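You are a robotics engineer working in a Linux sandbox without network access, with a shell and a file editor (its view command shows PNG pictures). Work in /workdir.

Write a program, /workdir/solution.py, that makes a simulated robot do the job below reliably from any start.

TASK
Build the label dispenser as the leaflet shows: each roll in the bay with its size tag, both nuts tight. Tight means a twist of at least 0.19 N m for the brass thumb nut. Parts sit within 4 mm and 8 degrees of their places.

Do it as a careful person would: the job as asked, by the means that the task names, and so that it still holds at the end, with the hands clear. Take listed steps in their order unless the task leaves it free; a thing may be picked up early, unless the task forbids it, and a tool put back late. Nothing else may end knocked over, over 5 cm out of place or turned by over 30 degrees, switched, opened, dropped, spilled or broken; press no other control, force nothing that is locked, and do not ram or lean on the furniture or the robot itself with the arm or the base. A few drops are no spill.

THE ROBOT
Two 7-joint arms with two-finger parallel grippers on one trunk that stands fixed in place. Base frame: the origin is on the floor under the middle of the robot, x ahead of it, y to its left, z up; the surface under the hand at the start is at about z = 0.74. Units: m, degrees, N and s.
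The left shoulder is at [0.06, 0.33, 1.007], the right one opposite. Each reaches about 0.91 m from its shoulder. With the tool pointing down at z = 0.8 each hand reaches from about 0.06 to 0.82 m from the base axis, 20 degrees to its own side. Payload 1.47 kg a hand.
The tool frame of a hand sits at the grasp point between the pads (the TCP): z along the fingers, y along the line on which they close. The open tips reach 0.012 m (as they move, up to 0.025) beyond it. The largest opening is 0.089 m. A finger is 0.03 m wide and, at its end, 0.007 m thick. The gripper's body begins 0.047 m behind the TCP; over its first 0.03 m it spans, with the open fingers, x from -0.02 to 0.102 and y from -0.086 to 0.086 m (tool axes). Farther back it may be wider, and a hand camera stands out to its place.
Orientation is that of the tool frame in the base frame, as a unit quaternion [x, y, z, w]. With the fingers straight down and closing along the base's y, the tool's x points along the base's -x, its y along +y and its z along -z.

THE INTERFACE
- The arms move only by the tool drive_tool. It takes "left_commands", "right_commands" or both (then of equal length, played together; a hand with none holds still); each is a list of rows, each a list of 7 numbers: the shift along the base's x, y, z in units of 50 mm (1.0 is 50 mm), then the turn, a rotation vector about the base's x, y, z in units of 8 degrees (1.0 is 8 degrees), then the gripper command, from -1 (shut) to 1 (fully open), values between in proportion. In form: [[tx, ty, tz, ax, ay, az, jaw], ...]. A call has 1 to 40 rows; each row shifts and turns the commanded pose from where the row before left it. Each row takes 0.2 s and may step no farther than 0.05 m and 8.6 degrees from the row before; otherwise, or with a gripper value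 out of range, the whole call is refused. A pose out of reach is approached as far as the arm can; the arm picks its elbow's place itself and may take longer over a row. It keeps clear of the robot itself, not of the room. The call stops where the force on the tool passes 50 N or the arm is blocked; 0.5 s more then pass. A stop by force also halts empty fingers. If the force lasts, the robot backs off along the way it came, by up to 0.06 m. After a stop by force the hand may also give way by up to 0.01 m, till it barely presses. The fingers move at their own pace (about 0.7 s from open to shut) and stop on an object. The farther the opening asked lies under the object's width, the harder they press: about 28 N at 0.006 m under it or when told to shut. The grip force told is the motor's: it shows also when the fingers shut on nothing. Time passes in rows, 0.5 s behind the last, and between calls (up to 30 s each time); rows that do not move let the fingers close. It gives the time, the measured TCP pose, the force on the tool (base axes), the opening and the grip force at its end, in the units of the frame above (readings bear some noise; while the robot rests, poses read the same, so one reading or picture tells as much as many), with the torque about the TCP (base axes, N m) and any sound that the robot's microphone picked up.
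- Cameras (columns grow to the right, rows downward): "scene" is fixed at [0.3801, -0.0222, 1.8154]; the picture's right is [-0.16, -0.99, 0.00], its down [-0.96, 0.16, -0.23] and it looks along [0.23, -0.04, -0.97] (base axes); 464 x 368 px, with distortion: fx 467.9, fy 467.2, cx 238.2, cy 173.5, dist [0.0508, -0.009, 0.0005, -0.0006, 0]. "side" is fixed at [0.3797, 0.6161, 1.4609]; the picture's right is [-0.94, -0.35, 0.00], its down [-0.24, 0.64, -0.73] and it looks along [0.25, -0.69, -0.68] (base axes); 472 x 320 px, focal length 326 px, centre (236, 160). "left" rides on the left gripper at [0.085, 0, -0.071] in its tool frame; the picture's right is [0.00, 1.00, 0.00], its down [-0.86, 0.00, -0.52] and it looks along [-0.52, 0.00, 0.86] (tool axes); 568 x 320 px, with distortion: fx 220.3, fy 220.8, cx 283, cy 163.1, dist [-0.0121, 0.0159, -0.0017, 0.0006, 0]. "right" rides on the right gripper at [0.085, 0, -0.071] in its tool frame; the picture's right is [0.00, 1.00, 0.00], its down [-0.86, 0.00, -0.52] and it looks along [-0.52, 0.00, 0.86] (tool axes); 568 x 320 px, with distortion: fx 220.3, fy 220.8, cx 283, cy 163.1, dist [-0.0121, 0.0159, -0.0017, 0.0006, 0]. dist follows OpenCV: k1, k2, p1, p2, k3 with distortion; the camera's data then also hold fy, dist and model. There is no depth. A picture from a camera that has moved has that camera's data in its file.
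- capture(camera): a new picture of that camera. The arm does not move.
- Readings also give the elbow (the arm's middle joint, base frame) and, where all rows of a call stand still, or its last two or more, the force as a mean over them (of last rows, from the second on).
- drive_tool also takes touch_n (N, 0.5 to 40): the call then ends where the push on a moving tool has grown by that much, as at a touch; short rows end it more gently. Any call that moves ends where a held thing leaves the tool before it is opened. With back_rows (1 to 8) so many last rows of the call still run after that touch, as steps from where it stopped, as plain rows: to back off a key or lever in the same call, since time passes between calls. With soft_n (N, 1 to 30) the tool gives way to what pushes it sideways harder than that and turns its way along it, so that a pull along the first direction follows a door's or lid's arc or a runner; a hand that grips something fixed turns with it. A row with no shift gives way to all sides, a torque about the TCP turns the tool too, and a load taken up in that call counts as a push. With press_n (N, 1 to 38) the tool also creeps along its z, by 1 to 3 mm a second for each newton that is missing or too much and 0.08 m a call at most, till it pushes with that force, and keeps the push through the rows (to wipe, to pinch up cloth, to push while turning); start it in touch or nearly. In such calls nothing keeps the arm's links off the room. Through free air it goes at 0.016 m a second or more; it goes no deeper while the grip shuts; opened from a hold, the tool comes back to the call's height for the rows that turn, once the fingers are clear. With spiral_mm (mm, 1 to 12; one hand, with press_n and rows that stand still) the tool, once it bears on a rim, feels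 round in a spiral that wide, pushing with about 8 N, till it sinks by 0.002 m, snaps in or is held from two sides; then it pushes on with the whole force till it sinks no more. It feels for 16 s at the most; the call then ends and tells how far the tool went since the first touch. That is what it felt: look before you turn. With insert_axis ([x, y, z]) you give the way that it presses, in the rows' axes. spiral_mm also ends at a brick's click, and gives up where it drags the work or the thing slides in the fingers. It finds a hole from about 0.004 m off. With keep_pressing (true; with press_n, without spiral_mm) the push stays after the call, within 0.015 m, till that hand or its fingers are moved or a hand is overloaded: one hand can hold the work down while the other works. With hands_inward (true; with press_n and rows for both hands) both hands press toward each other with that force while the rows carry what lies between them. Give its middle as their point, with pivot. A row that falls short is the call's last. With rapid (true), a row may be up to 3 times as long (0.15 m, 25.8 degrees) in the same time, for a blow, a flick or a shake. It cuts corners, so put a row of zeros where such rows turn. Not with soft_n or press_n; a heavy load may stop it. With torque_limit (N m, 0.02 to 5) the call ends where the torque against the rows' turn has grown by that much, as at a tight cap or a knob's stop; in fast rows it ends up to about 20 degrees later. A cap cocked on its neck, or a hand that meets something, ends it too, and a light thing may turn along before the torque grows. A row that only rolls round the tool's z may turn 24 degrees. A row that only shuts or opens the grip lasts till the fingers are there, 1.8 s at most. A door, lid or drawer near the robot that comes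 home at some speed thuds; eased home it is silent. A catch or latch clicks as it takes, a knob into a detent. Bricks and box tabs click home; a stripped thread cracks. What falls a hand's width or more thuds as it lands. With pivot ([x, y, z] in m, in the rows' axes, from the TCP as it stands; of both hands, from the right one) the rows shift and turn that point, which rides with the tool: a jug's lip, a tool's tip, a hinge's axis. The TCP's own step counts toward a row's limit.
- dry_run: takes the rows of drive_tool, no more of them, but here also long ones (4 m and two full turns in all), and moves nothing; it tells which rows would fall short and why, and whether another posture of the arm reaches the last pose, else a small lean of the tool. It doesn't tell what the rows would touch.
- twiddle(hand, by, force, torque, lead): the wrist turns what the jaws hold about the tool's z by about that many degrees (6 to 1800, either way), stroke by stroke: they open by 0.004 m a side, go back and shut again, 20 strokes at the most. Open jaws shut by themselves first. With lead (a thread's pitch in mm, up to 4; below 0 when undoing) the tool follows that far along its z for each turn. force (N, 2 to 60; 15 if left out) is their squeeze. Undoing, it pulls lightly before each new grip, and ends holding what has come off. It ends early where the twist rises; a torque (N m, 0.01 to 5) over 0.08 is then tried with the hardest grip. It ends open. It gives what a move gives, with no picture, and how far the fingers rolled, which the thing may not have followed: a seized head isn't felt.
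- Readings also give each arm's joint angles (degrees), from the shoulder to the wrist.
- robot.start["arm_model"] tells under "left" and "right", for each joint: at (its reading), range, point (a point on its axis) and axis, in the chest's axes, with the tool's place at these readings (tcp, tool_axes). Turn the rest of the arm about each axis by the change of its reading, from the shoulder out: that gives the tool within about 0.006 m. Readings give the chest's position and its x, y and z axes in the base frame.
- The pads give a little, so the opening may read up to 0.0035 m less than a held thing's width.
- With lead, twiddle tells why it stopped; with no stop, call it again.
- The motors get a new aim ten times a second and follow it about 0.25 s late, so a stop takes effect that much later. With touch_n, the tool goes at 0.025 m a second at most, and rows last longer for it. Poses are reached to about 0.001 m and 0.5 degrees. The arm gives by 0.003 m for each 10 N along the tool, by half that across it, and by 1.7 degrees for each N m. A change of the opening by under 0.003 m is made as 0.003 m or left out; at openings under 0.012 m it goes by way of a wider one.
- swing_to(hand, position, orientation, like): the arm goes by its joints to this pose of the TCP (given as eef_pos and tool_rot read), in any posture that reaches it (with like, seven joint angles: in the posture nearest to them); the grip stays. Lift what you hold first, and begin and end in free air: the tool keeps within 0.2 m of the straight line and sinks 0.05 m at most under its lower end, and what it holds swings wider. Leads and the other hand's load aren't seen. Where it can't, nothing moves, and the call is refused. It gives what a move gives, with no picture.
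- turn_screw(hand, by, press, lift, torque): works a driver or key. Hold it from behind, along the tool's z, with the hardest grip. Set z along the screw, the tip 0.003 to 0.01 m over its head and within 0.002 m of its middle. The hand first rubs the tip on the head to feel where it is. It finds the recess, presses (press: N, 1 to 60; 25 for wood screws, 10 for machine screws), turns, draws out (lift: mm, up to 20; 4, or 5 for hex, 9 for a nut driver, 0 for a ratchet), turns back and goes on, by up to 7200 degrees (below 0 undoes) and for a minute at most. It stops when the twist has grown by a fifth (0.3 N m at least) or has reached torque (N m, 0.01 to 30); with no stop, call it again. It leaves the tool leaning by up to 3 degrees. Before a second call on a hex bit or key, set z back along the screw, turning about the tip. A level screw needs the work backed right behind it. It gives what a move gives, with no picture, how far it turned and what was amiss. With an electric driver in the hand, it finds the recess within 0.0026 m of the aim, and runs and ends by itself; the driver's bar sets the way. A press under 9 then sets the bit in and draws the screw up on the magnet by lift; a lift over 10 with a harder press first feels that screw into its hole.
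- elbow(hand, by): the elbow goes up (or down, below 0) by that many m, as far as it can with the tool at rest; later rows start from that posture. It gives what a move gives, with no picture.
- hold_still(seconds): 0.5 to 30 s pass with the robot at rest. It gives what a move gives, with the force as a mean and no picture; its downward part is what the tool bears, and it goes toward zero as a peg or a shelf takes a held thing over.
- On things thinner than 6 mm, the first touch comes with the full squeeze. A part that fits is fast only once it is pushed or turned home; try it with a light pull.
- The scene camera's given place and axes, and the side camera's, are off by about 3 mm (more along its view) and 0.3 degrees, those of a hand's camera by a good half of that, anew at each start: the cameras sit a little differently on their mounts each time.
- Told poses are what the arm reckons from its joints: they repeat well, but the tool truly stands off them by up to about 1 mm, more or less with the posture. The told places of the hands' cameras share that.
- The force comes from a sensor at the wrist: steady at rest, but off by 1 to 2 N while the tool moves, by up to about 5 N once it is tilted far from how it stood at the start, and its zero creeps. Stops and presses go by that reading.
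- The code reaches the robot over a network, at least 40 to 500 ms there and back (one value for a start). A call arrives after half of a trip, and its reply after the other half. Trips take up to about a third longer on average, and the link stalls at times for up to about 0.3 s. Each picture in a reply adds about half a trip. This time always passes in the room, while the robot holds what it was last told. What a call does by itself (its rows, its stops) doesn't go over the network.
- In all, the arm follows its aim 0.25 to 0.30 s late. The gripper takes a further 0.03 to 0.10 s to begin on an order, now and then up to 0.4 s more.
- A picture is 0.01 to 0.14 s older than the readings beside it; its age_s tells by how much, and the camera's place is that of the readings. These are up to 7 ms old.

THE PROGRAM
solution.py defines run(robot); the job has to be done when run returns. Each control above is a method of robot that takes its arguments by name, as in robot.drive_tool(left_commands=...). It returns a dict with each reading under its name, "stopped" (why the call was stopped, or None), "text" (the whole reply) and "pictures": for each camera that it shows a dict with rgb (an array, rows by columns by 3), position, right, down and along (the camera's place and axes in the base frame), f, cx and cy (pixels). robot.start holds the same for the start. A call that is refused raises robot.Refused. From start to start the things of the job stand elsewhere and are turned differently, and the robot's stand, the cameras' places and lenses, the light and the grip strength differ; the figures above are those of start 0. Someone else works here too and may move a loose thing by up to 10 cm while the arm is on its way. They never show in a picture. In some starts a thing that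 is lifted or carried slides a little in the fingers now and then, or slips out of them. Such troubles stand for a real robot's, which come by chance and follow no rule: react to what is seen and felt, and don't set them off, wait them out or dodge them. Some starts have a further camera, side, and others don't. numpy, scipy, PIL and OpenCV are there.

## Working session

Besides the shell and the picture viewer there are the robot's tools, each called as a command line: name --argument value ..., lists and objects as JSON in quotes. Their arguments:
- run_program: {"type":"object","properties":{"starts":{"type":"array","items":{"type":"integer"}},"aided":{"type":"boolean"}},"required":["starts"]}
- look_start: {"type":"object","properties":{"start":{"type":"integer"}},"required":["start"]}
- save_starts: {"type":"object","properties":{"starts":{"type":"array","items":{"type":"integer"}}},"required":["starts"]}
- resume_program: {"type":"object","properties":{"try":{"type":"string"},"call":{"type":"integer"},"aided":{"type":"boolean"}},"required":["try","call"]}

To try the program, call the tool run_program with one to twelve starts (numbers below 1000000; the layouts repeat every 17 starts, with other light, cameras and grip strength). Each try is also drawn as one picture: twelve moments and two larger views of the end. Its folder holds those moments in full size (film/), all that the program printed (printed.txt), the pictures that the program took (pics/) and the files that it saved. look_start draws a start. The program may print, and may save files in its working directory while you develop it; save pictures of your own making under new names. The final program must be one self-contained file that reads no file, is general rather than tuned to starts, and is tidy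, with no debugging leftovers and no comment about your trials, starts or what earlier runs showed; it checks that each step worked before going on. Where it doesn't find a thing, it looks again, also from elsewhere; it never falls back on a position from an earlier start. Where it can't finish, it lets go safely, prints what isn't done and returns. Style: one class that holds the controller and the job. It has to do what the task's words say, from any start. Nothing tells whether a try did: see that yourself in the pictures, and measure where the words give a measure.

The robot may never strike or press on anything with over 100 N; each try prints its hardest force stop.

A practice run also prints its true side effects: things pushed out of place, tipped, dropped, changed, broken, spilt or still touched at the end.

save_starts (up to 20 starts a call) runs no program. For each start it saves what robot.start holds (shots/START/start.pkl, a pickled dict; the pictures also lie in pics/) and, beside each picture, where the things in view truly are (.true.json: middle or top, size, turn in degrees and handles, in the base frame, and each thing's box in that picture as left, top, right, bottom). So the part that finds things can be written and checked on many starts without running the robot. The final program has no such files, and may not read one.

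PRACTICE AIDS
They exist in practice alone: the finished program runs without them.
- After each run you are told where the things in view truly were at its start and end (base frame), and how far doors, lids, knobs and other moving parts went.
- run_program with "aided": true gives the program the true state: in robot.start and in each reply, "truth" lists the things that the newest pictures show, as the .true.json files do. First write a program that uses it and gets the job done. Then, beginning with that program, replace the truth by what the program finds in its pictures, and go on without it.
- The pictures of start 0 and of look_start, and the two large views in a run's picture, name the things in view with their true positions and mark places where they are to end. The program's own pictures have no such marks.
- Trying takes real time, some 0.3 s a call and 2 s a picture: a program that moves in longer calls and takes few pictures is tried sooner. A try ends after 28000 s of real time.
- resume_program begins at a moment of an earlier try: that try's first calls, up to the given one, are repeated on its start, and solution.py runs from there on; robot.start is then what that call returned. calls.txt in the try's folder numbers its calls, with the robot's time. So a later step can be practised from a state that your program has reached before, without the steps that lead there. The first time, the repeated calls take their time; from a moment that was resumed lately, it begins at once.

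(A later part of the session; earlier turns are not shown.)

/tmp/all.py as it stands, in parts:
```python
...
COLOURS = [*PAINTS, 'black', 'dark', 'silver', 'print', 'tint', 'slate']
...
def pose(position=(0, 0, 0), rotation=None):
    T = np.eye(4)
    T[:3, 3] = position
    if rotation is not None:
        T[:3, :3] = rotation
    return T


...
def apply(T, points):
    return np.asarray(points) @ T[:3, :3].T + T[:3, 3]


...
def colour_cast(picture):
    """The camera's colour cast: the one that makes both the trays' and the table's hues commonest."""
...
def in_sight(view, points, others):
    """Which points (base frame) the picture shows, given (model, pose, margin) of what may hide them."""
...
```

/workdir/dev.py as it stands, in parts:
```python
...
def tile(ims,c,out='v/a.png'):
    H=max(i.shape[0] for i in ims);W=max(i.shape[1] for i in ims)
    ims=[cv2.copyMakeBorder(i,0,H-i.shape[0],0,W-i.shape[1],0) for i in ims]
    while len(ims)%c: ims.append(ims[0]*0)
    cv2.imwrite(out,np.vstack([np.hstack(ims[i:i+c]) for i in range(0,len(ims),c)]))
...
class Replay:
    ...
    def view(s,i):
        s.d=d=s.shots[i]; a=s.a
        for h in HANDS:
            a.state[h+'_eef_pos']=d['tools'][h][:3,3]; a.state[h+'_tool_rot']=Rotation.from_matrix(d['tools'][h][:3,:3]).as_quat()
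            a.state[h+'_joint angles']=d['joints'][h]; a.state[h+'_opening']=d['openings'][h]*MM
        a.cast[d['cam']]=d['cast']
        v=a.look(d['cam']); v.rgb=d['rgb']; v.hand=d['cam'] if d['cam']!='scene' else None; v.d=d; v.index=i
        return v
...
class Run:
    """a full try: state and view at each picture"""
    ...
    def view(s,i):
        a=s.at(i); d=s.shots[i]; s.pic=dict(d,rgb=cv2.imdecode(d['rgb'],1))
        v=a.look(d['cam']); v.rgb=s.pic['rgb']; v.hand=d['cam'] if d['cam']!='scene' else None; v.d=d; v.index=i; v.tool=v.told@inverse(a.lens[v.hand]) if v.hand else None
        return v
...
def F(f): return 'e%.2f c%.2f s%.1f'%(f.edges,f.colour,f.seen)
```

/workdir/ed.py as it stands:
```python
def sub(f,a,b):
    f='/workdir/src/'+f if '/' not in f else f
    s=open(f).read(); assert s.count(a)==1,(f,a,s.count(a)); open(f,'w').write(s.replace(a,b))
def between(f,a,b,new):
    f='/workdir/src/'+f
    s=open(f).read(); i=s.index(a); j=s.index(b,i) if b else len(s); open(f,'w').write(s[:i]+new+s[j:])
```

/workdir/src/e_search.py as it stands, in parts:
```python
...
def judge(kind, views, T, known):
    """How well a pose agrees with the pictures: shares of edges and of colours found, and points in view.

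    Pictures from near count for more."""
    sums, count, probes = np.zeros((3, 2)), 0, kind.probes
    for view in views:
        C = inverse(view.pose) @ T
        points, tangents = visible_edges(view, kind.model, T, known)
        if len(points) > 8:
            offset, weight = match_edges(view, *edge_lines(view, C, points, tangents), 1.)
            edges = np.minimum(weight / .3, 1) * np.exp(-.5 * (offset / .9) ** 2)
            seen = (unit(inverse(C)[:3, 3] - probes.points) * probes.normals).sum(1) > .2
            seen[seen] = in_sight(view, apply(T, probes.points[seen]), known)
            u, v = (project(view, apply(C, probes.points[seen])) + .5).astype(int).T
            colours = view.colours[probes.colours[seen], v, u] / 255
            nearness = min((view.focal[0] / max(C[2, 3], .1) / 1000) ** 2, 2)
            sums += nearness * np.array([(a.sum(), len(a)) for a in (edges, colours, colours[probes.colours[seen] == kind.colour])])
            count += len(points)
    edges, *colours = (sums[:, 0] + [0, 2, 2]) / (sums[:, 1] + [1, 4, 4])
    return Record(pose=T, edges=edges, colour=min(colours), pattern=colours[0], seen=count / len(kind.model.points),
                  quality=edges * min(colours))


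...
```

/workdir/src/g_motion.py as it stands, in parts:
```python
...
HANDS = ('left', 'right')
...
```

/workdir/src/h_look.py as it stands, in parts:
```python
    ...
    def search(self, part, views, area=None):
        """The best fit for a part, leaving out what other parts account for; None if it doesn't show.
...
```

run_program --starts '[139,141,142,144,146,148]'

```text
start 139: the program ran to its end; ended at 6270 s after 3621 calls; force stops 2, the hardest at 50 N; side effects: none; picture: runs/024_start139/film.png
truly, at the start (base frame, m): dispenser base middle [0.5, -0.05, 0.762], turned -90.0 degrees; notched cheek middle [0.385, -0.25, 0.775], turned -90.0 degrees; notched cheek middle [0.385, -0.295, 0.775], turned -90.0 degrees; roll divider middle [0.535, -0.25, 0.775], turned -90.0 degrees; roll divider middle [0.535, -0.295, 0.775], turned -90.0 degrees; roll divider middle [0.535, -0.34, 0.775], turned -90.0 degrees; bed roller middle [0.46, -0.395, 0.764], turned 0.0 degrees; bed roller middle [0.46, -0.445, 0.764], turned 0.0 degrees; small size roll middle [0.47, 0.3, 0.78], turned -90.0 degrees; small size tag middle [0.385, 0.213, 0.764], turned -90.0 degrees; medium size roll middle [0.575, 0.19, 0.786], turned -90.0 degrees; medium size tag middle [0.385, 0.341, 0.764], turned -90.0 degrees; large size roll middle [0.47, 0.19, 0.784], turned -90.0 degrees; large size tag middle [0.385, 0.149, 0.764], turned -90.0 degrees; extra large size roll middle [0.575, 0.3, 0.782], turned -90.0 degrees; extra large size tag middle [0.385, 0.277, 0.764], turned -90.0 degrees
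truly, at the end (base frame, m): dispenser base middle [0.5, -0.05, 0.762], turned -90.0 degrees; notched cheek middle [0.534, 0.084, 0.775], turned 90.0 degrees; notched cheek middle [0.534, -0.184, 0.775], turned -90.0 degrees; roll divider middle [0.532, 0.017, 0.775], turned -90.0 degrees; roll divider middle [0.533, -0.117, 0.775], turned -90.0 degrees; roll divider middle [0.533, -0.05, 0.775], turned -90.0 degrees; bed roller middle [0.46, -0.395, 0.764], turned 0.0 degrees; bed roller middle [0.558, -0.049, 0.77], turned 90.0 degrees; small size roll middle [0.52, 0.05, 0.78], turned -90.0 degrees; small size tag middle [0.414, 0.051, 0.764], turned 90.0 degrees; medium size roll middle [0.516, -0.017, 0.788], turned -92.0 degrees; medium size tag middle [0.414, -0.017, 0.764], turned -90.0 degrees; large size roll middle [0.518, -0.084, 0.786], turned -88.0 degrees; large size tag middle [0.414, -0.083, 0.764], turned -90.0 degrees; extra large size roll middle [0.519, -0.15, 0.783], turned -91.0 degrees; extra large size tag middle [0.336, 0.076, 0.749], turned -92.0 degrees
Setback: injected drop.
Setback: the fingers touch something on the way to the cheek.
Setback: the fingers touch something on the way to the cheek.
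Setback: the roller is nowhere to be seen.
Setback: the roller is nowhere to be seen.
Setback: the roller is nowhere to be seen.
Setback: the roller is nowhere to be seen.
Setback: injected drop.
Setback: injected drop.
Setback: the nut does not stay in its seat.
Setback: injected drop.
Setback: the XL tag has slid too far in the fingers.
Setback: the XL tag does not go into its seat.
Setback: the fingers miss the XL tag.
Setback: the fingers miss the XL tag.
Setback: the fingers miss the XL tag.
Setback: the fingers miss the XL tag.
Setback: the fingers touch something on the way to the XL tag.
Setback: the fingers touch something on the way to the XL tag.
Setback: injected drop.
Setback: injected drop.
Setback: the XL roll does not stay in its seat.
Setback: the L roll does not stay in its seat.
Setback: injected drop.
Setback: the fingers touch something on the way to the M roll.
Setback: the M roll does not stay in its seat.

start 141: the program ran to its end; ended at 3862 s after 2034 calls; force stops 0; side effects: none; picture: runs/024_start141/film.png
truly, at the start (base frame, m): dispenser base middle [0.5, 0.0, 0.762], turned -90.0 degrees; notched cheek middle [0.385, -0.2, 0.775], turned -90.0 degrees; notched cheek middle [0.385, -0.245, 0.775], turned -90.0 degrees; roll divider middle [0.535, -0.2, 0.775], turned -90.0 degrees; roll divider middle [0.535, -0.245, 0.775], turned -90.0 degrees; roll divider middle [0.535, -0.29, 0.775], turned -90.0 degrees; bed roller middle [0.46, -0.345, 0.764], turned 0.0 degrees; bed roller middle [0.46, -0.395, 0.764], turned 0.0 degrees; small size roll middle [0.47, 0.35, 0.78], turned -90.0 degrees; small size tag middle [0.385, 0.263, 0.764], turned -90.0 degrees; medium size roll middle [0.575,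 0.24, 0.786], turned -90.0 degrees; medium size tag middle [0.385, 0.391, 0.764], turned -90.0 degrees; large size roll middle [0.47, 0.24, 0.784], turned -90.0 degrees; large size tag middle [0.385, 0.199, 0.764], turned -90.0 degrees; extra large size roll middle [0.575, 0.35, 0.782], turned -90.0 degrees; extra large size tag middle [0.385, 0.327, 0.764], turned -90.0 degrees
truly, at the end (base frame, m): dispenser base middle [0.5, 0.0, 0.762], turned -90.0 degrees; notched cheek middle [0.533, 0.134, 0.775], turned -90.0 degrees; notched cheek middle [0.533, -0.134, 0.775], turned -90.0 degrees; roll divider middle [0.533, 0.0, 0.775], turned -90.0 degrees; roll divider middle [0.53, -0.27, 0.775], turned -91.0 degrees; roll divider middle [0.543, -0.263, 0.775], turned -91.0 degrees; bed roller middle [0.508, 0.0, 0.77], turned 90.0 degrees; bed roller middle [0.558, -0.001, 0.77], turned 90.0 degrees; small size roll middle [0.533, 0.1, 0.801], turned -90.0 degrees; small size tag middle [0.414, 0.1, 0.764], turned -90.0 degrees; medium size roll middle [0.533, 0.034, 0.808], turned -90.0 degrees; medium size tag middle [0.414, 0.033, 0.764], turned -90.0 degrees; large size roll middle [0.533, -0.034, 0.806], turned -90.0 degrees; large size tag middle [0.414, -0.034, 0.764], turned -90.0 degrees; extra large size roll middle [0.533, -0.103, 0.803], turned -90.0 degrees; extra large size tag middle [0.414, -0.101, 0.764], turned -90.0 degrees
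Setback: injected drop.
Setback: injected drop.
Setback: injected drop.
Setback: the fingers touch something on the way to the divider.
Setback: no hand can get at the divider.
Setback: no hand can get at the divider.
Setback: no hand can get at the divider.
Setback: injected drop.
Setback: the fingers miss the divider.
Setback: the fingers miss the divider.
Setback: the fingers touch something on the way to the divider.
Setback: the fingers touch something on the way to the divider.
Setback: the fingers miss the divider.
Setback: the fingers miss the divider.
Setback: the fingers miss the divider.
Setback: the fingers miss the divider.
Setback: injected drop.
Setback: the red strip has been moved.
Setback: the red strip does not stay in its seat.
Setback: the red strip does not stay in its seat.
Setback: stopped (left hand): the held thing left the tool; the commanded pose is now the measured one.
Setback: injected drop.
Setback: the nut does not stay in its seat.
Setback: stopped in row 6 (left hand): the held thing left the tool; the commanded pose is now the measured one.
Setback: stopped (right hand): the held thing left the tool; the commanded pose is now the measured one.
Setback: injected drop.

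start 142: the program ran to its end; ended at 3025 s after 1649 calls; force stops 0; side effects: none; picture: runs/024_start142/film.png
truly, at the start (base frame, m): dispenser base middle [0.55, 0.0, 0.762], turned -90.0 degrees; notched cheek middle [0.435, -0.2, 0.775], turned -90.0 degrees; notched cheek middle [0.435, -0.245, 0.775], turned -90.0 degrees; roll divider middle [0.585, -0.2, 0.775], turned -90.0 degrees; roll divider middle [0.585, -0.245, 0.775], turned -90.0 degrees; roll divider middle [0.585, -0.29, 0.775], turned -90.0 degrees; bed roller middle [0.51, -0.345, 0.764], turned 0.0 degrees; bed roller middle [0.51, -0.395, 0.764], turned 0.0 degrees; small size roll middle [0.52, 0.35, 0.78], turned -90.0 degrees; small size tag middle [0.435, 0.263, 0.764], turned -90.0 degrees; medium size roll middle [0.625, 0.24, 0.786], turned -90.0 degrees; medium size tag middle [0.435, 0.391, 0.764], turned -90.0 degrees; large size roll middle [0.52, 0.24, 0.784], turned -90.0 degrees; large size tag middle [0.435, 0.199, 0.764], turned -90.0 degrees; extra large size roll middle [0.625, 0.35, 0.782], turned -90.0 degrees; extra large size tag middle [0.435, 0.327, 0.764], turned -90.0 degrees
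truly, at the end (base frame, m): dispenser base middle [0.55, 0.0, 0.762], turned -90.0 degrees; notched cheek middle [0.583, 0.134, 0.775], turned -90.0 degrees; notched cheek middle [0.583, -0.134, 0.775], turned -90.0 degrees; roll divider middle [0.584, 0.067, 0.775], turned -90.0 degrees; roll divider middle [0.584, -0.067, 0.775], turned -90.0 degrees; roll divider middle [0.583, 0.0, 0.775], turned -90.0 degrees; bed roller middle [0.558, 0.0, 0.77], turned 90.0 degrees; bed roller middle [0.608, 0.001, 0.77], turned 90.0 degrees; small size roll middle [0.583, 0.101, 0.801], turned -90.0 degrees; small size tag middle [0.464, 0.101, 0.764], turned -90.0 degrees; medium size roll middle [0.583, 0.033, 0.808], turned -90.0 degrees; medium size tag middle [0.465, 0.35, 0.749], turned -81.0 degrees; large size roll middle [0.583, -0.034, 0.806], turned -90.0 degrees; large size tag middle [0.464, -0.033, 0.764], turned -90.0 degrees; extra large size roll middle [0.583, -0.1, 0.803], turned -90.0 degrees; extra large size tag middle [0.464, -0.1, 0.764], turned 90.0 degrees
Setback: injected drop.
Setback: injected drop.
Setback: injected drop.
Setback: injected drop.
Setback: injected drop.
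Setback: the fingers touch something on the way to the red strip.
Setback: the fingers touch something on the way to the red strip.
Setback: stopped in row 7 (left hand): the held thing left the tool; the commanded pose is now the measured one.
Setback: injected drop.
Setback: injected drop.
Setback: the nut has slid too far in the fingers.
Setback: stopped in row 4 (left hand): the held thing left the tool; the commanded pose is now the measured one.
Setback: injected drop.
Setback: injected drop.
Setback: the fingers miss the M tag.
Setback: the fingers touch something on the way to the M tag.
Setback: the fingers touch something on the way to the M tag.
Setback: the fingers miss the M tag.
Setback: the fingers touch something on the way to the M tag.
Setback: the fingers touch something on the way to the M tag.
Setback: the fingers touch something on the way to the M tag.
Setback: injected drop.
Setback: injected drop.

start 144: the program ran to its end; ended at 2552 s after 1254 calls; force stops 0; side effects: none; picture: runs/024_start144/film.png
truly, at the start (base frame, m): dispenser base middle [0.55, -0.1, 0.762], turned -90.0 degrees; notched cheek middle [0.435, -0.3, 0.775], turned -90.0 degrees; notched cheek middle [0.435, -0.345, 0.775], turned -90.0 degrees; roll divider middle [0.585, -0.3, 0.775], turned -90.0 degrees; roll divider middle [0.585, -0.345, 0.775], turned -90.0 degrees; roll divider middle [0.585, -0.39, 0.775], turned -90.0 degrees; bed roller middle [0.51, -0.445, 0.764], turned 0.0 degrees; bed roller middle [0.51, -0.495, 0.764], turned 0.0 degrees; small size roll middle [0.52, 0.25, 0.78], turned -90.0 degrees; small size tag middle [0.435, 0.163, 0.764], turned -90.0 degrees; medium size roll middle [0.625, 0.14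, 0.786], turned -90.0 degrees; medium size tag middle [0.435, 0.291, 0.764], turned -90.0 degrees; large size roll middle [0.52, 0.14, 0.784], turned -90.0 degrees; large size tag middle [0.435, 0.099, 0.764], turned -90.0 degrees; extra large size roll middle [0.625, 0.25, 0.782], turned -90.0 degrees; extra large size tag middle [0.435, 0.227, 0.764], turned -90.0 degrees
truly, at the end (base frame, m): dispenser base middle [0.55, -0.1, 0.762], turned -90.0 degrees; notched cheek middle [0.583, 0.034, 0.775], turned -90.0 degrees; notched cheek middle [0.584, -0.234, 0.775], turned -90.0 degrees; roll divider middle [0.583, -0.033, 0.775], turned -90.0 degrees; roll divider middle [0.583, -0.1, 0.775], turned -90.0 degrees; roll divider middle [0.583, -0.167, 0.775], turned -90.0 degrees; bed roller middle [0.558, -0.1, 0.77], turned 90.0 degrees; bed roller middle [0.608, -0.1, 0.77], turned 90.0 degrees; small size roll middle [0.583, 0.001, 0.801], turned -90.0 degrees; medium size roll middle [0.583, -0.067, 0.808], turned -90.0 degrees; large size roll middle [0.583, -0.133, 0.806], turned -90.0 degrees; extra large size roll middle [0.583, -0.201, 0.803], turned -90.0 degrees; peel bar middle [0.494, -0.099, 0.762], turned -90.0 degrees; brake bar middle [0.493, -0.101, 0.767], turned -90.0 degrees; brass thumb nut middle [0.493, 0.04, 0.784], turned -143.0 degrees; brass thumb nut middle [0.493, -0.24, 0.784], turned -56.0 degrees
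Setback: injected drop.
Setback: injected drop.
Setback: injected drop.
Setback: injected drop.
Setback: there is no free way for the right hand.
Setback: injected drop.
Setback: injected drop.
Setback: injected drop.
Setback: injected drop.
Setback: the fingers touch something on the way to the S tag.
Setback: the fingers touch something on the way to the S tag.
Setback: the fingers miss the S tag.

start 146: the program ran to its end; ended at 5875 s after 2989 calls; force stops 0; side effects: none; picture: runs/024_start146/film.png
truly, at the start (base frame, m): dispenser base middle [0.5, 0.0, 0.762], turned -90.0 degrees; notched cheek middle [0.385, -0.2, 0.775], turned -90.0 degrees; notched cheek middle [0.385, -0.245, 0.775], turned -90.0 degrees; roll divider middle [0.535, -0.2, 0.775], turned -90.0 degrees; roll divider middle [0.535, -0.245, 0.775], turned -90.0 degrees; roll divider middle [0.535, -0.29, 0.775], turned -90.0 degrees; bed roller middle [0.46, -0.345, 0.764], turned 0.0 degrees; bed roller middle [0.46, -0.395, 0.764], turned 0.0 degrees; small size roll middle [0.47, 0.35, 0.78], turned -90.0 degrees; small size tag middle [0.385, 0.263, 0.764], turned -90.0 degrees; medium size roll middle [0.575, 0.24, 0.786], turned -90.0 degrees; medium size tag middle [0.385, 0.391, 0.764], turned -90.0 degrees; large size roll middle [0.47, 0.24, 0.784], turned -90.0 degrees; large size tag middle [0.385, 0.199, 0.764], turned -90.0 degrees; extra large size roll middle [0.575, 0.35, 0.782], turned -90.0 degrees; extra large size tag middle [0.385, 0.327, 0.764], turned -90.0 degrees
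truly, at the end (base frame, m): dispenser base middle [0.5, 0.0, 0.762], turned -90.0 degrees; notched cheek middle [0.533, 0.134, 0.775], turned -90.0 degrees; notched cheek middle [0.533, -0.134, 0.775], turned -90.0 degrees; roll divider middle [0.533, 0.067, 0.775], turned -90.0 degrees; roll divider middle [0.533, -0.067, 0.775], turned -90.0 degrees; roll divider middle [0.532, 0.0, 0.775], turned -90.0 degrees; bed roller middle [0.46, -0.345, 0.764], turned 0.0 degrees; bed roller middle [0.558, 0.0, 0.77], turned 90.0 degrees; small size roll middle [0.52, 0.101, 0.78], turned -90.0 degrees; small size tag middle [0.414, 0.101, 0.764], turned 90.0 degrees; medium size roll middle [0.517, 0.035, 0.791], turned -90.0 degrees; medium size tag middle [0.414, 0.033, 0.764], turned -90.0 degrees; large size roll middle [0.517, -0.033, 0.786], turned -89.0 degrees; large size tag middle [0.414, -0.034, 0.764], turned -90.0 degrees; extra large size roll middle [0.519, -0.1, 0.784], turned -90.0 degrees; extra large size tag middle [0.414, -0.1, 0.764], turned -90.0 degrees
Setback: injected drop.
Setback: the roller is nowhere to be seen.
Setback: the roller is nowhere to be seen.
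Setback: the roller is nowhere to be seen.
Setback: the roller is nowhere to be seen.
Setback: stopped (right hand): the held thing left the tool; the commanded pose is now the measured one.
Setback: injected drop.
Setback: there is no free way for the right hand.
Setback: stopped in row 5 (right hand): the held thing left the tool; the commanded pose is now the measured one.
Setback: stopped in row 4 (right hand): the held thing left the tool; the commanded pose is now the measured one.
Setback: the XL tag does not go into its seat.
Setback: injected drop.
Setback: the fingers miss the S tag.
Setback: the XL roll has slipped out of the fingers.
Setback: the L roll does not stay in its seat.
Setback: stopped in row 4 (left hand): the held thing left the tool; the commanded pose is now the measured one.
Setback: stopped in row 4 (left hand): the held thing left the tool; the commanded pose is now the measured one.
Setback: the fingers touch something on the way to the S roll.
Setback: the S roll does not stay in its seat.

start 148: the program ran to its end; ended at 1821 s after 1138 calls; force stops 0; side effects: none; picture: runs/024_start148/film.png
truly, at the start (base frame, m): dispenser base middle [0.65, 0.0, 0.762], turned -90.0 degrees; notched cheek middle [0.535, -0.2, 0.775], turned -90.0 degrees; notched cheek middle [0.535, -0.245, 0.775], turned -90.0 degrees; roll divider middle [0.685, -0.2, 0.775], turned -90.0 degrees; roll divider middle [0.685, -0.245, 0.775], turned -90.0 degrees; roll divider middle [0.685, -0.29, 0.775], turned -90.0 degrees; bed roller middle [0.61, -0.345, 0.764], turned 0.0 degrees; bed roller middle [0.61, -0.395, 0.764], turned 0.0 degrees; small size roll middle [0.62, 0.35, 0.78], turned -90.0 degrees; small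 size tag middle [0.535, 0.263, 0.764], turned -90.0 degrees; medium size roll middle [0.725, 0.24, 0.786], turned -90.0 degrees; medium size tag middle [0.535, 0.391, 0.764], turned -90.0 degrees; large size roll middle [0.454, 0.271, 0.784], turned 161.0 degrees; large size tag middle [0.535, 0.199, 0.764], turned -90.0 degrees; extra large size roll middle [0.725, 0.35, 0.782], turned -90.0 degrees; extra large size tag middle [0.535, 0.327, 0.764], turned -90.0 degrees
truly, at the end (base frame, m): dispenser base middle [0.65, 0.0, 0.762], turned -90.0 degrees; notched cheek middle [0.682, 0.134, 0.775], turned -90.0 degrees; notched cheek middle [0.683, -0.134, 0.775], turned -90.0 degrees; roll divider middle [0.683, 0.067, 0.775], turned -90.0 degrees; roll divider middle [0.682, -0.067, 0.775], turned -90.0 degrees; roll divider middle [0.682, 0.0, 0.775], turned -90.0 degrees; bed roller middle [0.658, -0.001, 0.77], turned 90.0 degrees; bed roller middle [0.707, 0.001, 0.77], turned 90.0 degrees; small size roll middle [0.683, 0.1, 0.801], turned -90.0 degrees; small size tag middle [0.564, 0.1, 0.764], turned -89.0 degrees; medium size roll middle [0.683, 0.033, 0.808], turned -90.0 degrees; medium size tag middle [0.564, 0.033, 0.764], turned -90.0 degrees; large size roll middle [0.683, -0.033, 0.806], turned -90.0 degrees; large size tag middle [0.564, -0.034, 0.764], turned -90.0 degrees; extra large size roll middle [0.683, -0.101, 0.803], turned -90.0 degrees; extra large size tag middle [0.564, -0.101, 0.764], turned -90.0 degrees
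Setback: injected drop.
Setback: stopped in row 4 (right hand): the held thing left the tool; the commanded pose is now the measured one.
Setback: injected drop.
Setback: injected drop.
Setback: injected drop.
Setback: the L tag does not go into its seat.
Setback: stopped in row 7 (left hand): the held thing left the tool; the commanded pose is now the measured one.
Setback: stopped in row 7 (left hand): the held thing left the tool; the commanded pose is now the measured one.
Setback: injected drop.
```

```bash
cd /workdir && grep "RESULT\|end wall" runs/024_*/log.txt | cut -c10-150
```

```text
start139/log.txt:c349  p99  t 650 cpu 194 RESULT ok 0 cheek 497 s
start139/log.txt:c1119 p379 t1927 cpu 471 RESULT FAIL 3 roller _GiveUp() False
start139/log.txt:c1210 p398 t2057 cpu 479 RESULT ok 5 divider 83 s
start139/log.txt:c1547 p466 t2910 cpu1782 RESULT FAIL 9 nut _GiveUp() True
start139/log.txt:c1637 p487 t3058 cpu1807 RESULT ok 10 nut 147 s
start139/log.txt:c1983 p564 t3644 cpu1902 RESULT FAIL 11 XL tag Setback('the fingers touch something on the way to the XL tag') False
start139/log.txt:c2091 p586 t3818 cpu1920 RESULT ok 12 L tag 174 s
start139/log.txt:c2206 p611 t4011 cpu1939 RESULT ok 14 S tag 138 s
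start139/log.txt:c2669 p715 t4718 cpu2025 RESULT FAIL 15 XL roll _GiveUp() False
start139/log.txt:c3121 p815 t5427 cpu2107 RESULT FAIL 16 L roll _GiveUp() False
start139/log.txt:c3580 p915 t6202 cpu2211 RESULT FAIL 17 M roll _GiveUp() True
start139/log.txt:c3621 p924 t6270 cpu2217 end wall 9446
start141/log.txt:c131  p36  t 229 cpu  89 RESULT ok 1 cheek 84 s
start141/log.txt:c211  p54  t 366 cpu 110 RESULT ok 2 roller 137 s
start141/log.txt:c661  p171 t1136 cpu 212 RESULT FAIL 4 divider _GiveUp() True
start141/log.txt:c748  p189 t1264 cpu 221 RESULT ok 5 divider 127 s
start141/log.txt:c939  p237 t1585 cpu 246 RESULT FAIL 6 divider Setback('the fingers miss the divider') False
start141/log.txt:c1335 p325 t2374 cpu 376 RESULT FAIL 8 red strip _GiveUp() True
start141/log.txt:c1630 p391 t3211 cpu2067 RESULT FAIL 10 nut _GiveUp() True
start141/log.txt:c1990 p471 t3789 cpu2130 RESULT ok 17 M roll 99 s
start141/log.txt:c2034 p480 t3862 cpu2138 end wall 6694
start142/log.txt:c151  p43  t 265 cpu 102 RESULT ok 1 cheek 122 s
start142/log.txt:c219  p60  t 375 cpu 119 RESULT ok 2 roller 110 s
start142/log.txt:c356  p88  t 579 cpu 130 RESULT ok 5 divider 106 s
start142/log.txt:c566  p133 t 958 cpu 185 RESULT ok 7 silver strip 333 s
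start142/log.txt:c733  p169 t1255 cpu 230 RESULT ok 8 red strip 297 s
start142/log.txt:c823  p188 t1408 cpu 256 RESULT ok 9 nut 153 s
start142/log.txt:c1108 p245 t2130 cpu1110 RESULT FAIL 10 nut _GiveUp() True
start142/log.txt:c1174 p260 t2235 cpu1119 RESULT ok 11 XL tag 103 s
start142/log.txt:c1414 p319 t2658 cpu1193 RESULT FAIL 13 M tag Setback('the fingers touch something on the way to the M tag') True
start142/log.txt:c1475 p331 t2753 cpu1199 RESULT ok 14 S tag 93 s
start142/log.txt:c1544 p346 t2866 cpu1215 RESULT ok 15 XL roll 113 s
start142/log.txt:c1649 p369 t3024 cpu1223 end wall 4832
start144/log.txt:c235  p70  t 516 cpu 139 RESULT ok 2 roller 271 s
start144/log.txt:c334  p89  t 701 cpu 148 RESULT ok 4 divider 113 s
start144/log.txt:c440  p114 t 880 cpu 157 RESULT ok 6 divider 106 s
start144/log.txt:c494  p124 t 984 cpu 165 RESULT ok 7 silver strip 104 s
start144/log.txt:c657  p156 t1352 cpu 268 RESULT ok 10 nut 225 s
start144/log.txt:c725  p171 t1493 cpu 279 RESULT ok 11 XL tag 141 s
start144/log.txt:c828  p195 t1694 cpu 295 RESULT ok 12 L tag 202 s
start144/log.txt:c1099 p257 t2256 cpu 380 RESULT ok 14 S tag 492 s
start144/log.txt:c1254 p287 t2551 cpu 393 end wall 3417
start146/log.txt:c162  p46  t 349 cpu 138 RESULT ok 1 cheek 108 s
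start146/log.txt:c925  p360 t1882 cpu 448 RESULT FAIL 3 roller _GiveUp() False
start146/log.txt:c1260 p434 t2496 cpu 503 RESULT ok 8 red strip 280 s
start146/log.txt:c1798 p541 t3614 cpu 800 RESULT ok 14 S tag 197 s
start146/log.txt:c2228 p634 t4417 cpu 875 RESULT FAIL 16 L roll _GiveUp() False
start146/log.txt:c2985 p800 t5861 cpu1047 RESULT FAIL 18 S roll _GiveUp() False
start146/log.txt:c2989 p800 t5874 cpu1047 end wall 7589
start148/log.txt:c168  p46  t 291 cpu  92 RESULT ok 1 cheek 132 s
start148/log.txt:c359  p89  t 594 cpu 111 RESULT ok 5 divider 102 s
start148/log.txt:c533  p124 t 877 cpu 138 RESULT ok 9 nut 111 s
start148/log.txt:c651  p149 t1063 cpu 153 RESULT ok 11 XL tag 118 s
start148/log.txt:c1025 p226 t1640 cpu 191 RESULT ok 15 XL roll 230 s
start148/log.txt:c1138 p249 t1821 cpu 200 end wall 2629
```

```bash
cd /workdir && for s in 139 146; do head -8 runs/024_start$s/log.txt | cut -c1-170; grep -A26 -m1 "===== 2 " runs/024_start$s/log.txt | cut -c1-170; done
```

```text
c19   p7   t  34 cpu   8 base [499.8 -49.2 739.4] 0.24 [(array([0.3, 0.7, 0.5]), '[1.7 0.7 3.1] mm [-0.   0.2  0.2] deg'), (array([-0.3, -0.6, -0.4]), '[ 2.6  1.4 -2.6] m
c40   p17  t  64 cpu  63   search roller 16 None None None
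c40   p17  t  64 cpu  71   search roller 16 None None None
c51   p22  t 109 cpu 100   search roller 21 None None None
c51   p22  t 109 cpu 111   search roller 21 None None None
c55   p22  t 136 cpu 111    REFUSED swing_to it found no way there; nothing moved [0.13156286534578265, -0.4307821245353823, 0.9694778546455896] [-116.24630331520393, -69
c56   p22  t 136 cpu 111    REFUSED swing_to it found no way there; nothing moved [0.13156286534578268, -0.4307821245353823, 0.9694778546455896] [-116.24630331520393, -69
c57   p22  t 136 cpu 111    REFUSED swing_to it found no way there; nothing moved [0.13156286534578268, -0.4307821245353823, 0.9694778546455896] [-116.24630331520393, -69
c381  p106 t 693 cpu 197 ===== 2 roller
c408  p118 t 728 cpu 206   search roller 12 None None None
c439  p130 t 780 cpu 217   search roller 12 None None None
c468  p142 t 832 cpu 229   search roller 12 None None None
c501  p154 t 886 cpu 239   search roller 12 None None None
c530  p166 t 933 cpu 251   search roller 12 e0.62 c0.42 s22.0 [ 460.4 -446.5  759.3] [1.2 9.9 0.1]
c534  p168 t 948 cpu 252   locate roller e0.79 c0.40 s7.0 [ 460.4 -442.8  762.1] axis [10.  0.  0.] moved 6.7
c534  p168 t 948 cpu 254   search roller 2 None None None
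c563  p180 t 995 cpu 265   search roller 12 e0.63 c0.45 s15.6 [ 460.6 -445.4  761.7] [-1.6  9.9  0.1]
c563  p180 t 995 cpu 265   SETBACK <run_path>.Setback: the roller is nowhere to be seen | e0.16 c0.05 s14.8
c563  p180 t 995 cpu 265 ===== 2 roller
c568  p182 t1012 cpu 265   locate roller e0.71 c0.44 s6.9 [ 459.7 -443.8  763.4] axis [10.  0.  0.] moved 3.9
c568  p182 t1012 cpu 268   search roller 2 e0.68 c0.47 s6.9 [ 458.3 -445.7  765.8] [-0.1 10.  -0. ]
c568  p182 t1012 cpu 268   plan roller right 0.4 w16 o28 back0 tilt 0/0 at [-7.  0. -0.]
c571  p183 t1018 cpu 268   sight e0.88 c0.43 s2.7 [ 1.5  1.5 -2.3] mm [ 0.  -0.  -0.1] deg
c577  p183 t1028 cpu 268   clasped w15.6 off -0.4
c586  p185 t1042 cpu 269   hold 0.8 e0.83 c0.66 s4.5 [0.1 0.6 0.1] mm [-0.   0.   0.1] deg
c592  p185 t1052 cpu 269    short 1.5 F [ 0.4 -0.7  2.3]
c596  p187 t1056 cpu 270   sits True e0.76 c0.72 s5.8 [ 0.1  0.3 -0.1] mm [ 0.3  0.  -0.1] deg
c596  p187 t1056 cpu 270 ===== 3 roller
c622  p199 t1092 cpu 281   search roller 12 None None None
c653  p211 t1144 cpu 292   search roller 12 None None None
c682  p223 t1192 cpu 304   search roller 12 None None None
c715  p235 t1246 cpu 315   search roller 12 None None None
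c744  p247 t1295 cpu 325   search roller 12 None None None
c777  p259 t1348 cpu 334   search roller 12 None None None
c777  p259 t1348 cpu 334   SETBACK <run_path>.Setback: the roller is nowhere to be seen | e0.24 c0.07 s18.5
c19   p7   t  37 cpu   8 base [500.1  -0.8 739.8] -0.05 [(array([ 0.1, -0.9,  0.3]), '[ 2.  -0.7 -4.2] mm [-0.1  0.   0.1] deg'), (array([-0.1,  0.9, -0.3]), '[ 1.1  2.3 
c40   p17  t  67 cpu  61   search roller 16 None None None
c40   p17  t  67 cpu  67   search roller 16 None None None
c50   p22  t 112 cpu  95   search roller 21 None None None
c50   p22  t 112 cpu 103   search roller 21 None None None
c66   p27  t 159 cpu 114   search roller 26 None None None
c66   p27  t 159 cpu 124   search roller 26 None None None
c66   p27  t 159 cpu 126 survey done 17
c162  p46  t 349 cpu 138 ===== 2 roller
c188  p58  t 388 cpu 150   search roller 12 None None None
c217  p70  t 450 cpu 161   search roller 12 None None None
c246  p82  t 502 cpu 170   search roller 12 None None None
c274  p94  t 566 cpu 183   search roller 12 None None None
c305  p106 t 625 cpu 194   search roller 12 None None None
c333  p118 t 691 cpu 206   search roller 12 None None None
c333  p118 t 691 cpu 206   SETBACK <run_path>.Setback: the roller is nowhere to be seen | e0.22 c0.03 s22.2
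c333  p118 t 691 cpu 206 ===== 2 roller
c357  p130 t 736 cpu 217   search roller 12 e0.64 c0.40 s19.8 [ 459.9 -395.6  763.4] [ 1.2  9.9 -0.1]
c361  p132 t 753 cpu 218   locate roller e0.83 c0.33 s7.0 [ 459.7 -395.1  763.4] axis [10.  0. -0.] moved 1.2
c361  p132 t 753 cpu 220   search roller 2 None None None
c368  p134 t 768 cpu 220    REFUSED swing_to it found no way there; nothing moved [0.1988196693853882, -0.30060615022801707, 0.9959608681529266] [104.2005894388626, -95.8
c369  p134 t 768 cpu 220    REFUSED swing_to it found no way there; nothing moved [0.19881966938538814, -0.30060615022801707, 0.9959608681529266] [104.2005894388626, -95.
c370  p134 t 768 cpu 220    REFUSED swing_to it found no way there; nothing moved [0.19881966938538814, -0.30060615022801707, 0.9959608681529266] [104.2005894388626, -95.
c371  p134 t 768 cpu 220    REFUSED swing_to it found no way there; nothing moved [0.19881966938538814, -0.30060615022801707, 0.9959608681529266] [104.2005894388626, -95.
c373  p134 t 771 cpu 220    REFUSED swing_to it found no way there; nothing moved [0.09741255450568032, -0.3325487652873322, 1.0348988904717833] [-29.513318615105433, -73
c374  p134 t 771 cpu 220    REFUSED swing_to it found no way there; nothing moved [0.09768266649758939, -0.3328290443993521, 1.0351671624124943] [-29.87554574340363, -73.
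c375  p134 t 771 cpu 220    REFUSED swing_to it found no way there; nothing moved [0.09768266649758939, -0.3328290443993521, 1.0351671624124943] [-29.87554574340363, -73.
c376  p134 t 771 cpu 220    REFUSED swing_to it found no way there; nothing moved [0.09768266649758939, -0.3328290443993521, 1.0351671624124943] [-29.87554574340363, -73.
c379  p135 t 778 cpu 227   search roller 9 None None None
c411  p147 t 839 cpu 238   search roller 12 None None None
c419  p150 t 860 cpu 244   search roller 9 None None None
c444  p162 t 912 cpu 255   search roller 12 e0.69 c0.40 s19.1 [ 459.1 -396.4  763. ] [-0.4 10.   0. ]
c448  p164 t 930 cpu 256   locate roller e0.79 c0.44 s6.8 [ 459.8 -396.2  764.4] axis [10. -0. -0.] moved 2.5
c448  p164 t 930 cpu 258   search roller 2 e0.79 c0.43 s6.8 [ 459.8 -396.2  764.4] [1.3 9.9 0. ]
c448  p164 t 930 cpu 258   plan roller right 0.4 w16 o28 back0 tilt 0/0 at [-7.  0. -0.]
```

```bash
cd /workdir && export OMP_NUM_THREADS=1 OPENBLAS_NUM_THREADS=1 && cat > t55.py <<'E'
from dev import *
ims=[]
for run,ii in (('024_start139',(166,167,181)),('024_start146',(130,131,163))):
    R=Run(run); print(R.final['cast'])
    for i in ii:
        v=R.view(i); a=R.a
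        im=cv2.resize(v.rgb[::-1,::-1,::-1].copy(),None,fx=1,fy=1)
        m=cv2.cvtColor(v.colours[COLOURS.index('silver')][::-1,::-1].copy(),cv2.COLOR_GRAY2BGR)
        ims.append(np.vstack([im,m]))
        print(i,v.camera,colour_cast(R.pic))
tile(ims,3)
E
python t55.py; grep -B3 -A3 -m3 REFUSED runs/024_start139/log.txt | cut -c1-400
```

```text
{'scene': array([-0.04, -0.01]), 'right': array([0.03, 0.05]), 'left': array([0.  , 0.04])}
166 right [0.03 0.04]
167 right [0.03 0.04]
181 right [0.03 0.05]
{'scene': array([0.03, 0.02]), 'right': array([0.03, 0.01]), 'left': array([0.05, 0.03])}
130 right [0.02 0.  ]
131 right [0.02 0.  ]
163 right [0.02 0.  ]
c40   p17  t  64 cpu  71   search roller 16 None None None
c51   p22  t 109 cpu 100   search roller 21 None None None
c51   p22  t 109 cpu 111   search roller 21 None None None
c55   p22  t 136 cpu 111    REFUSED swing_to it found no way there; nothing moved [0.13156286534578265, -0.4307821245353823, 0.9694778546455896] [-116.24630331520393, -69.77185598798718, 0.0, 165.32415401015305, 24.893450051795583, 109.45398575999889, 46.90250906694666] from [-67.6 -51.4  -0.3 156.6   9.5  98.7  25.4]
c56   p22  t 136 cpu 111    REFUSED swing_to it found no way there; nothing moved [0.13156286534578268, -0.4307821245353823, 0.9694778546455896] [-116.24630331520393, -69.77185598798718, 0.0, 165.32415401015305, 24.893450051795583, 109.45398575999889, 46.90250906694666] from [-67.6 -51.4  -0.3 156.6   9.5  98.7  25.4]
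c57   p22  t 136 cpu 111    REFUSED swing_to it found no way there; nothing moved [0.13156286534578268, -0.4307821245353823, 0.9694778546455896] [-116.24630331520393, -69.77185598798718, 0.0, 165.32415401015305, 24.893450051795583, 109.45398575999889, 46.90250906694666] from [-67.6 -51.4  -0.3 156.6   9.5  98.7  25.4]
c58   p22  t 136 cpu 111    REFUSED swing_to it found no way there; nothing moved [0.13156286534578268, -0.4307821245353823, 0.9694778546455896] [-116.24630331520393, -69.77185598798718, 0.0, 165.32415401015305, 24.893450051795583, 109.45398575999889, 46.90250906694666] from [-67.6 -51.4  -0.3 156.6   9.5  98.7  25.4]
c71   p27  t 153 cpu 124   search roller 26 None None None
c71   p27  t 153 cpu 135   search roller 26 None None None
```

View /workdir/v/a.png

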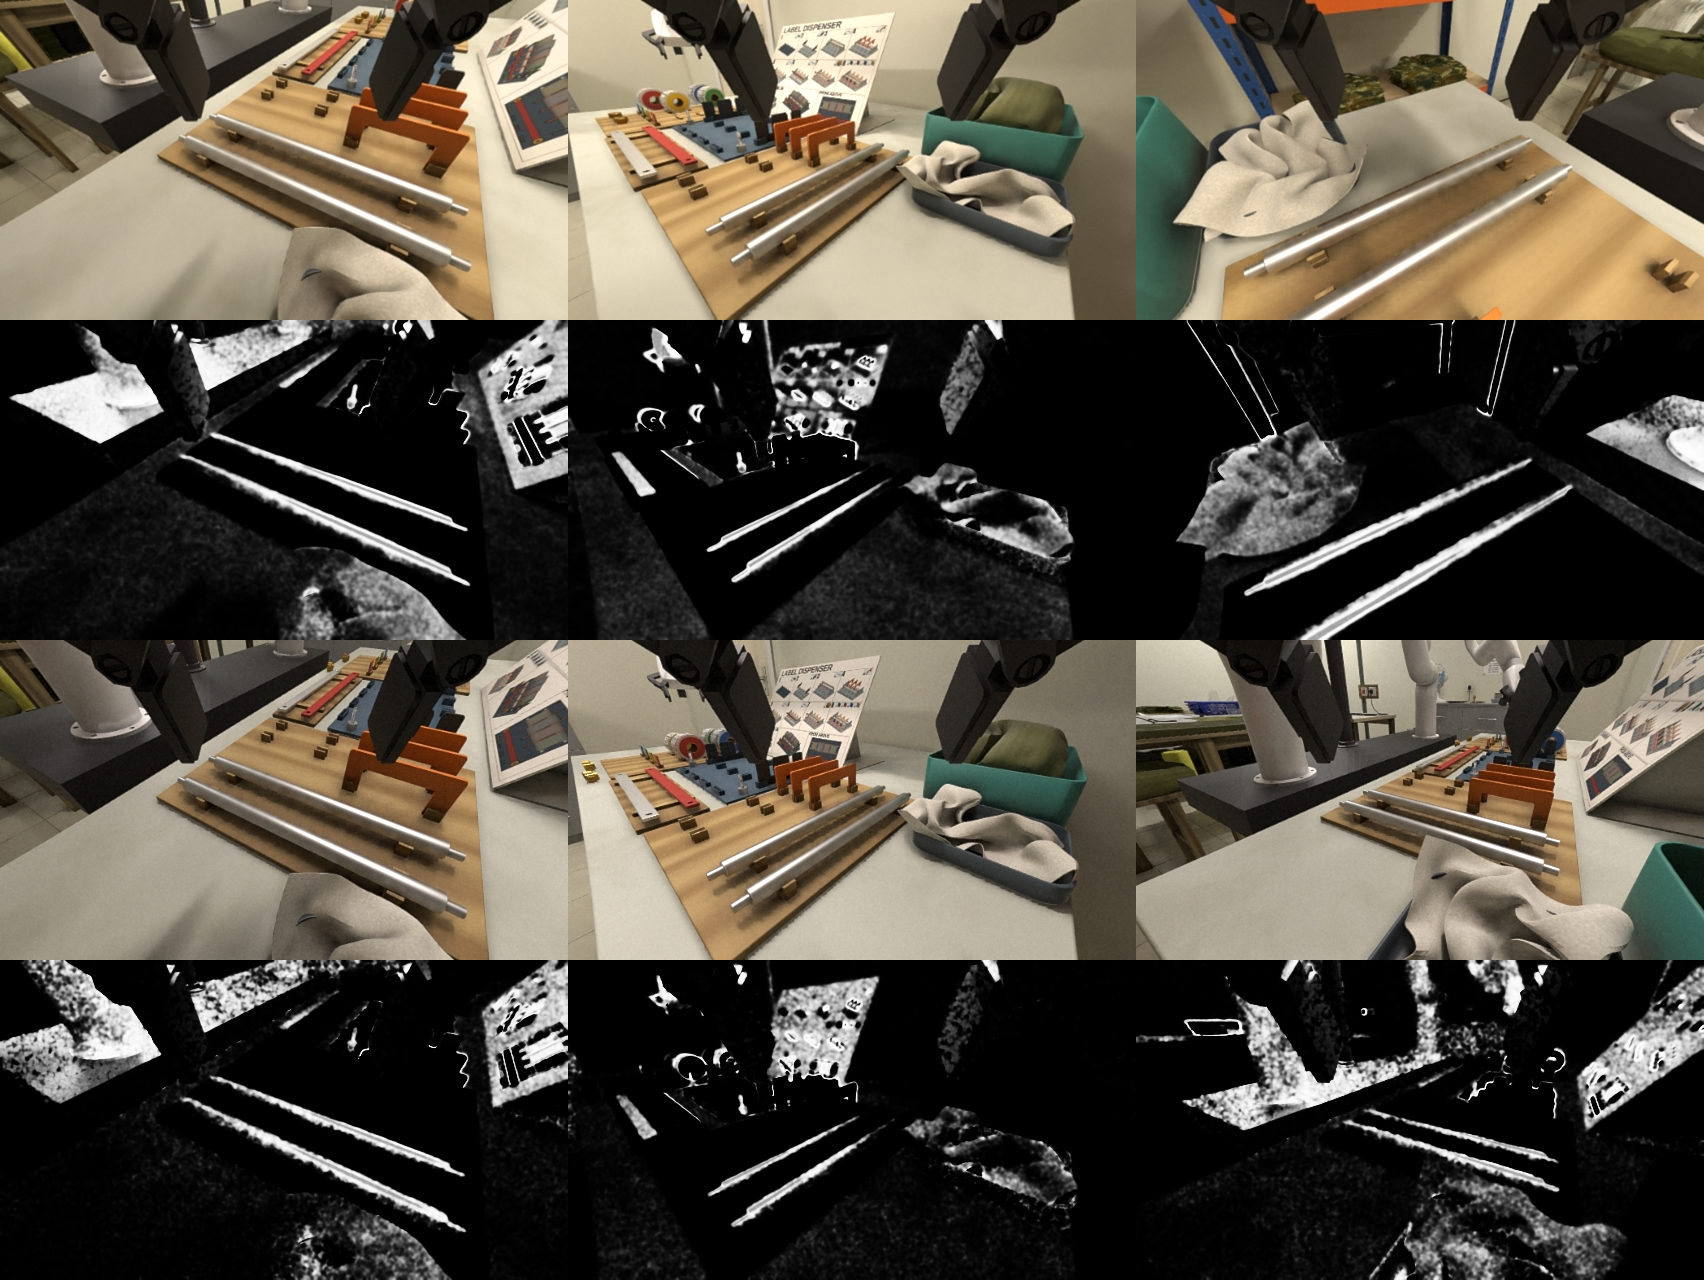

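```bash
cd /workdir && export OMP_NUM_THREADS=1 OPENBLAS_NUM_THREADS=1 && cat > e1.py <<'E'
from ed import *
sub('e_search.py','''            seen[seen] = in_sight(view, apply(T, probes.points[seen]), known)
            u, v''','''            if kind.glossy:  # its sides mirror what it lies on
                seen &= probes.normals @ T[2, :3] > .55
            seen[seen] = in_sight(view, apply(T, probes.points[seen]), known)
            u, v''')
E
python e1.py; cat > t56.py <<'E'
from dev import *
import re
J=[]
for run in sorted(glob.glob('runs/02[24]*')+glob.glob('runs/019*'))[int(sys.argv[1])::2]:
    R=Run(run); L=open(run+'/log.txt').read()
    J+=[d['joints'][h] for d in R.shots for h in HANDS]
    V=[R.view(i) for i in range(1,17)]; a=R.a
    a.base.pose=R.shots[20]['snap']['base']
    for p,x in zip(a.parts,R.snaps[0]['parts']): p.pose=x[0]
    out=[]
    for k in (2,3,7): a.parts[k].pose=None
    for k in (7,2,3):
        f=a.search(a.parts[k],V); out.append(F(f)+str((f.pose[:3,3]*1000).round()) if f else 'NONE')
        if f: a.parts[k].pose=f.pose
    print(run[-12:],out,flush=True)
    del R,V
J=np.array(J); print(np.percentile(J,[0,.3,1,5,95,99,99.7,100],axis=0))
E
python t56.py 0 > o1 & python t56.py 1 > o2; wait; cat o1 o2
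```

```text
019_start103 ['e0.73 c0.67 s5.9[ 410. -151.  758.]', 'e0.64 c0.52 s14.7[ 557. -498.  755.]', 'NONE']
019_start106 ['e0.69 c0.63 s8.0[410.   1. 758.]', 'e0.66 c0.65 s18.5[ 539. -397.  764.]', 'e0.70 c0.69 s18.5[ 538. -347.  764.]']
019_start109 ['e0.69 c0.59 s8.1[410.  -0. 757.]', 'e0.64 c0.71 s17.9[ 561. -345.  764.]', 'e0.62 c0.71 s16.7[ 561. -395.  764.]']
019_start111 ['e0.79 c0.69 s6.7[460. -99. 757.]', 'e0.68 c0.57 s14.3[ 610. -445.  763.]', 'e0.64 c0.52 s13.6[ 610. -495.  763.]']
019_start113 ['e0.64 c0.70 s8.0[410.  -0. 758.]', 'e0.64 c0.69 s17.7[ 560. -395.  764.]', 'e0.62 c0.70 s18.1[ 560. -345.  764.]']
019_start116 ['e0.73 c0.78 s7.8[361.   0. 758.]', 'e0.65 c0.80 s16.4[ 511. -395.  764.]', 'e0.62 c0.82 s17.5[ 511. -345.  764.]']
022_start106 ['e0.70 c0.63 s8.0[410.   1. 758.]', 'e0.67 c0.66 s18.4[ 538. -397.  764.]', 'e0.70 c0.75 s18.5[ 538. -348.  764.]']
022_start111 ['e0.78 c0.67 s6.7[460. -99. 757.]', 'e0.69 c0.60 s14.4[ 609. -445.  762.]', 'e0.67 c0.54 s13.6[ 610. -495.  763.]']
022_start137 ['e0.69 c0.66 s5.9[ 411. -150.  759.]', 'e0.67 c0.58 s14.5[ 559. -495.  763.]', 'e0.66 c0.54 s14.1[ 560. -547.  762.]']
024_start139 ['e0.68 c0.60 s8.1[310. -49. 757.]', 'NONE', 'NONE']
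024_start142 ['e0.65 c0.64 s8.0[360.   1. 757.]', 'e0.61 c0.64 s17.8[ 511. -394.  764.]', 'e0.59 c0.65 s17.8[ 511. -344.  764.]']
024_start146 ['e0.81 c0.52 s8.1[310.  -1. 758.]', 'e0.69 c0.56 s16.4[ 460. -396.  764.]', 'e0.69 c0.57 s17.3[ 460. -346.  764.]']
[[ -90.8   -87.9   -72.2    42.4  -129.6   -69.3  -167.4 ]
 [ -49.95  -61.1   -12.87   45.9  -111.8    -6.   -165.07]
 [ -41.99  -46.6    -6.1    48.65  -96.69   -4.4  -159.2 ]
 [ -34.    -32.2    -2.1    60.7   -67.3     8.37 -124.  ]
 [  55.83   48.      4.2   163.37   58.9    92.43  104.43]
 [  72.25   53.4    10.7   170.59   70.5    99.7   157.1 ]
 [  87.4    56.57   17.8   171.87   91.45  105.97  161.55]
 [ 141.4    65.     23.4   175.7   158.5   114.1   165.8 ]]
019_start105 ['e0.72 c0.72 s8.1[310. -49. 758.]', 'e0.71 c0.67 s16.5[ 460. -444.  764.]', 'e0.66 c0.74 s17.0[ 460. -395.  764.]']
019_start108 ['e0.66 c0.73 s8.1[361.   0. 757.]', 'e0.66 c0.80 s16.4[ 510. -395.  764.]', 'e0.61 c0.85 s17.3[ 511. -345.  764.]']
019_start110 ['e0.60 c0.71 s6.1[359. -99. 757.]', 'e0.57 c0.52 s15.7[ 513. -445.  764.]', 'e0.50 c0.51 s13.5[ 504. -499.  753.]']Traceback (most recent call last):
  File "/workdir/t56.py", line 5, in <module>
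    R=Run(run); L=open(run+'/log.txt').read()
  File "/workdir/dev.py", line 81, in __init__
    s.shots=pickle.load(open(run+'/shots.pkl','rb')); s.start=pickle.load(open(run+'/start.pkl','rb')); s.snaps=pickle.load(open(run+'/snaps.pkl','rb'))
                        ~~~~^^^^^^^^^^^^^^^^^^^^^^^
FileNotFoundError: [Errno 2] No such file or directory: 'runs/019_start112/shots.pkl'
```

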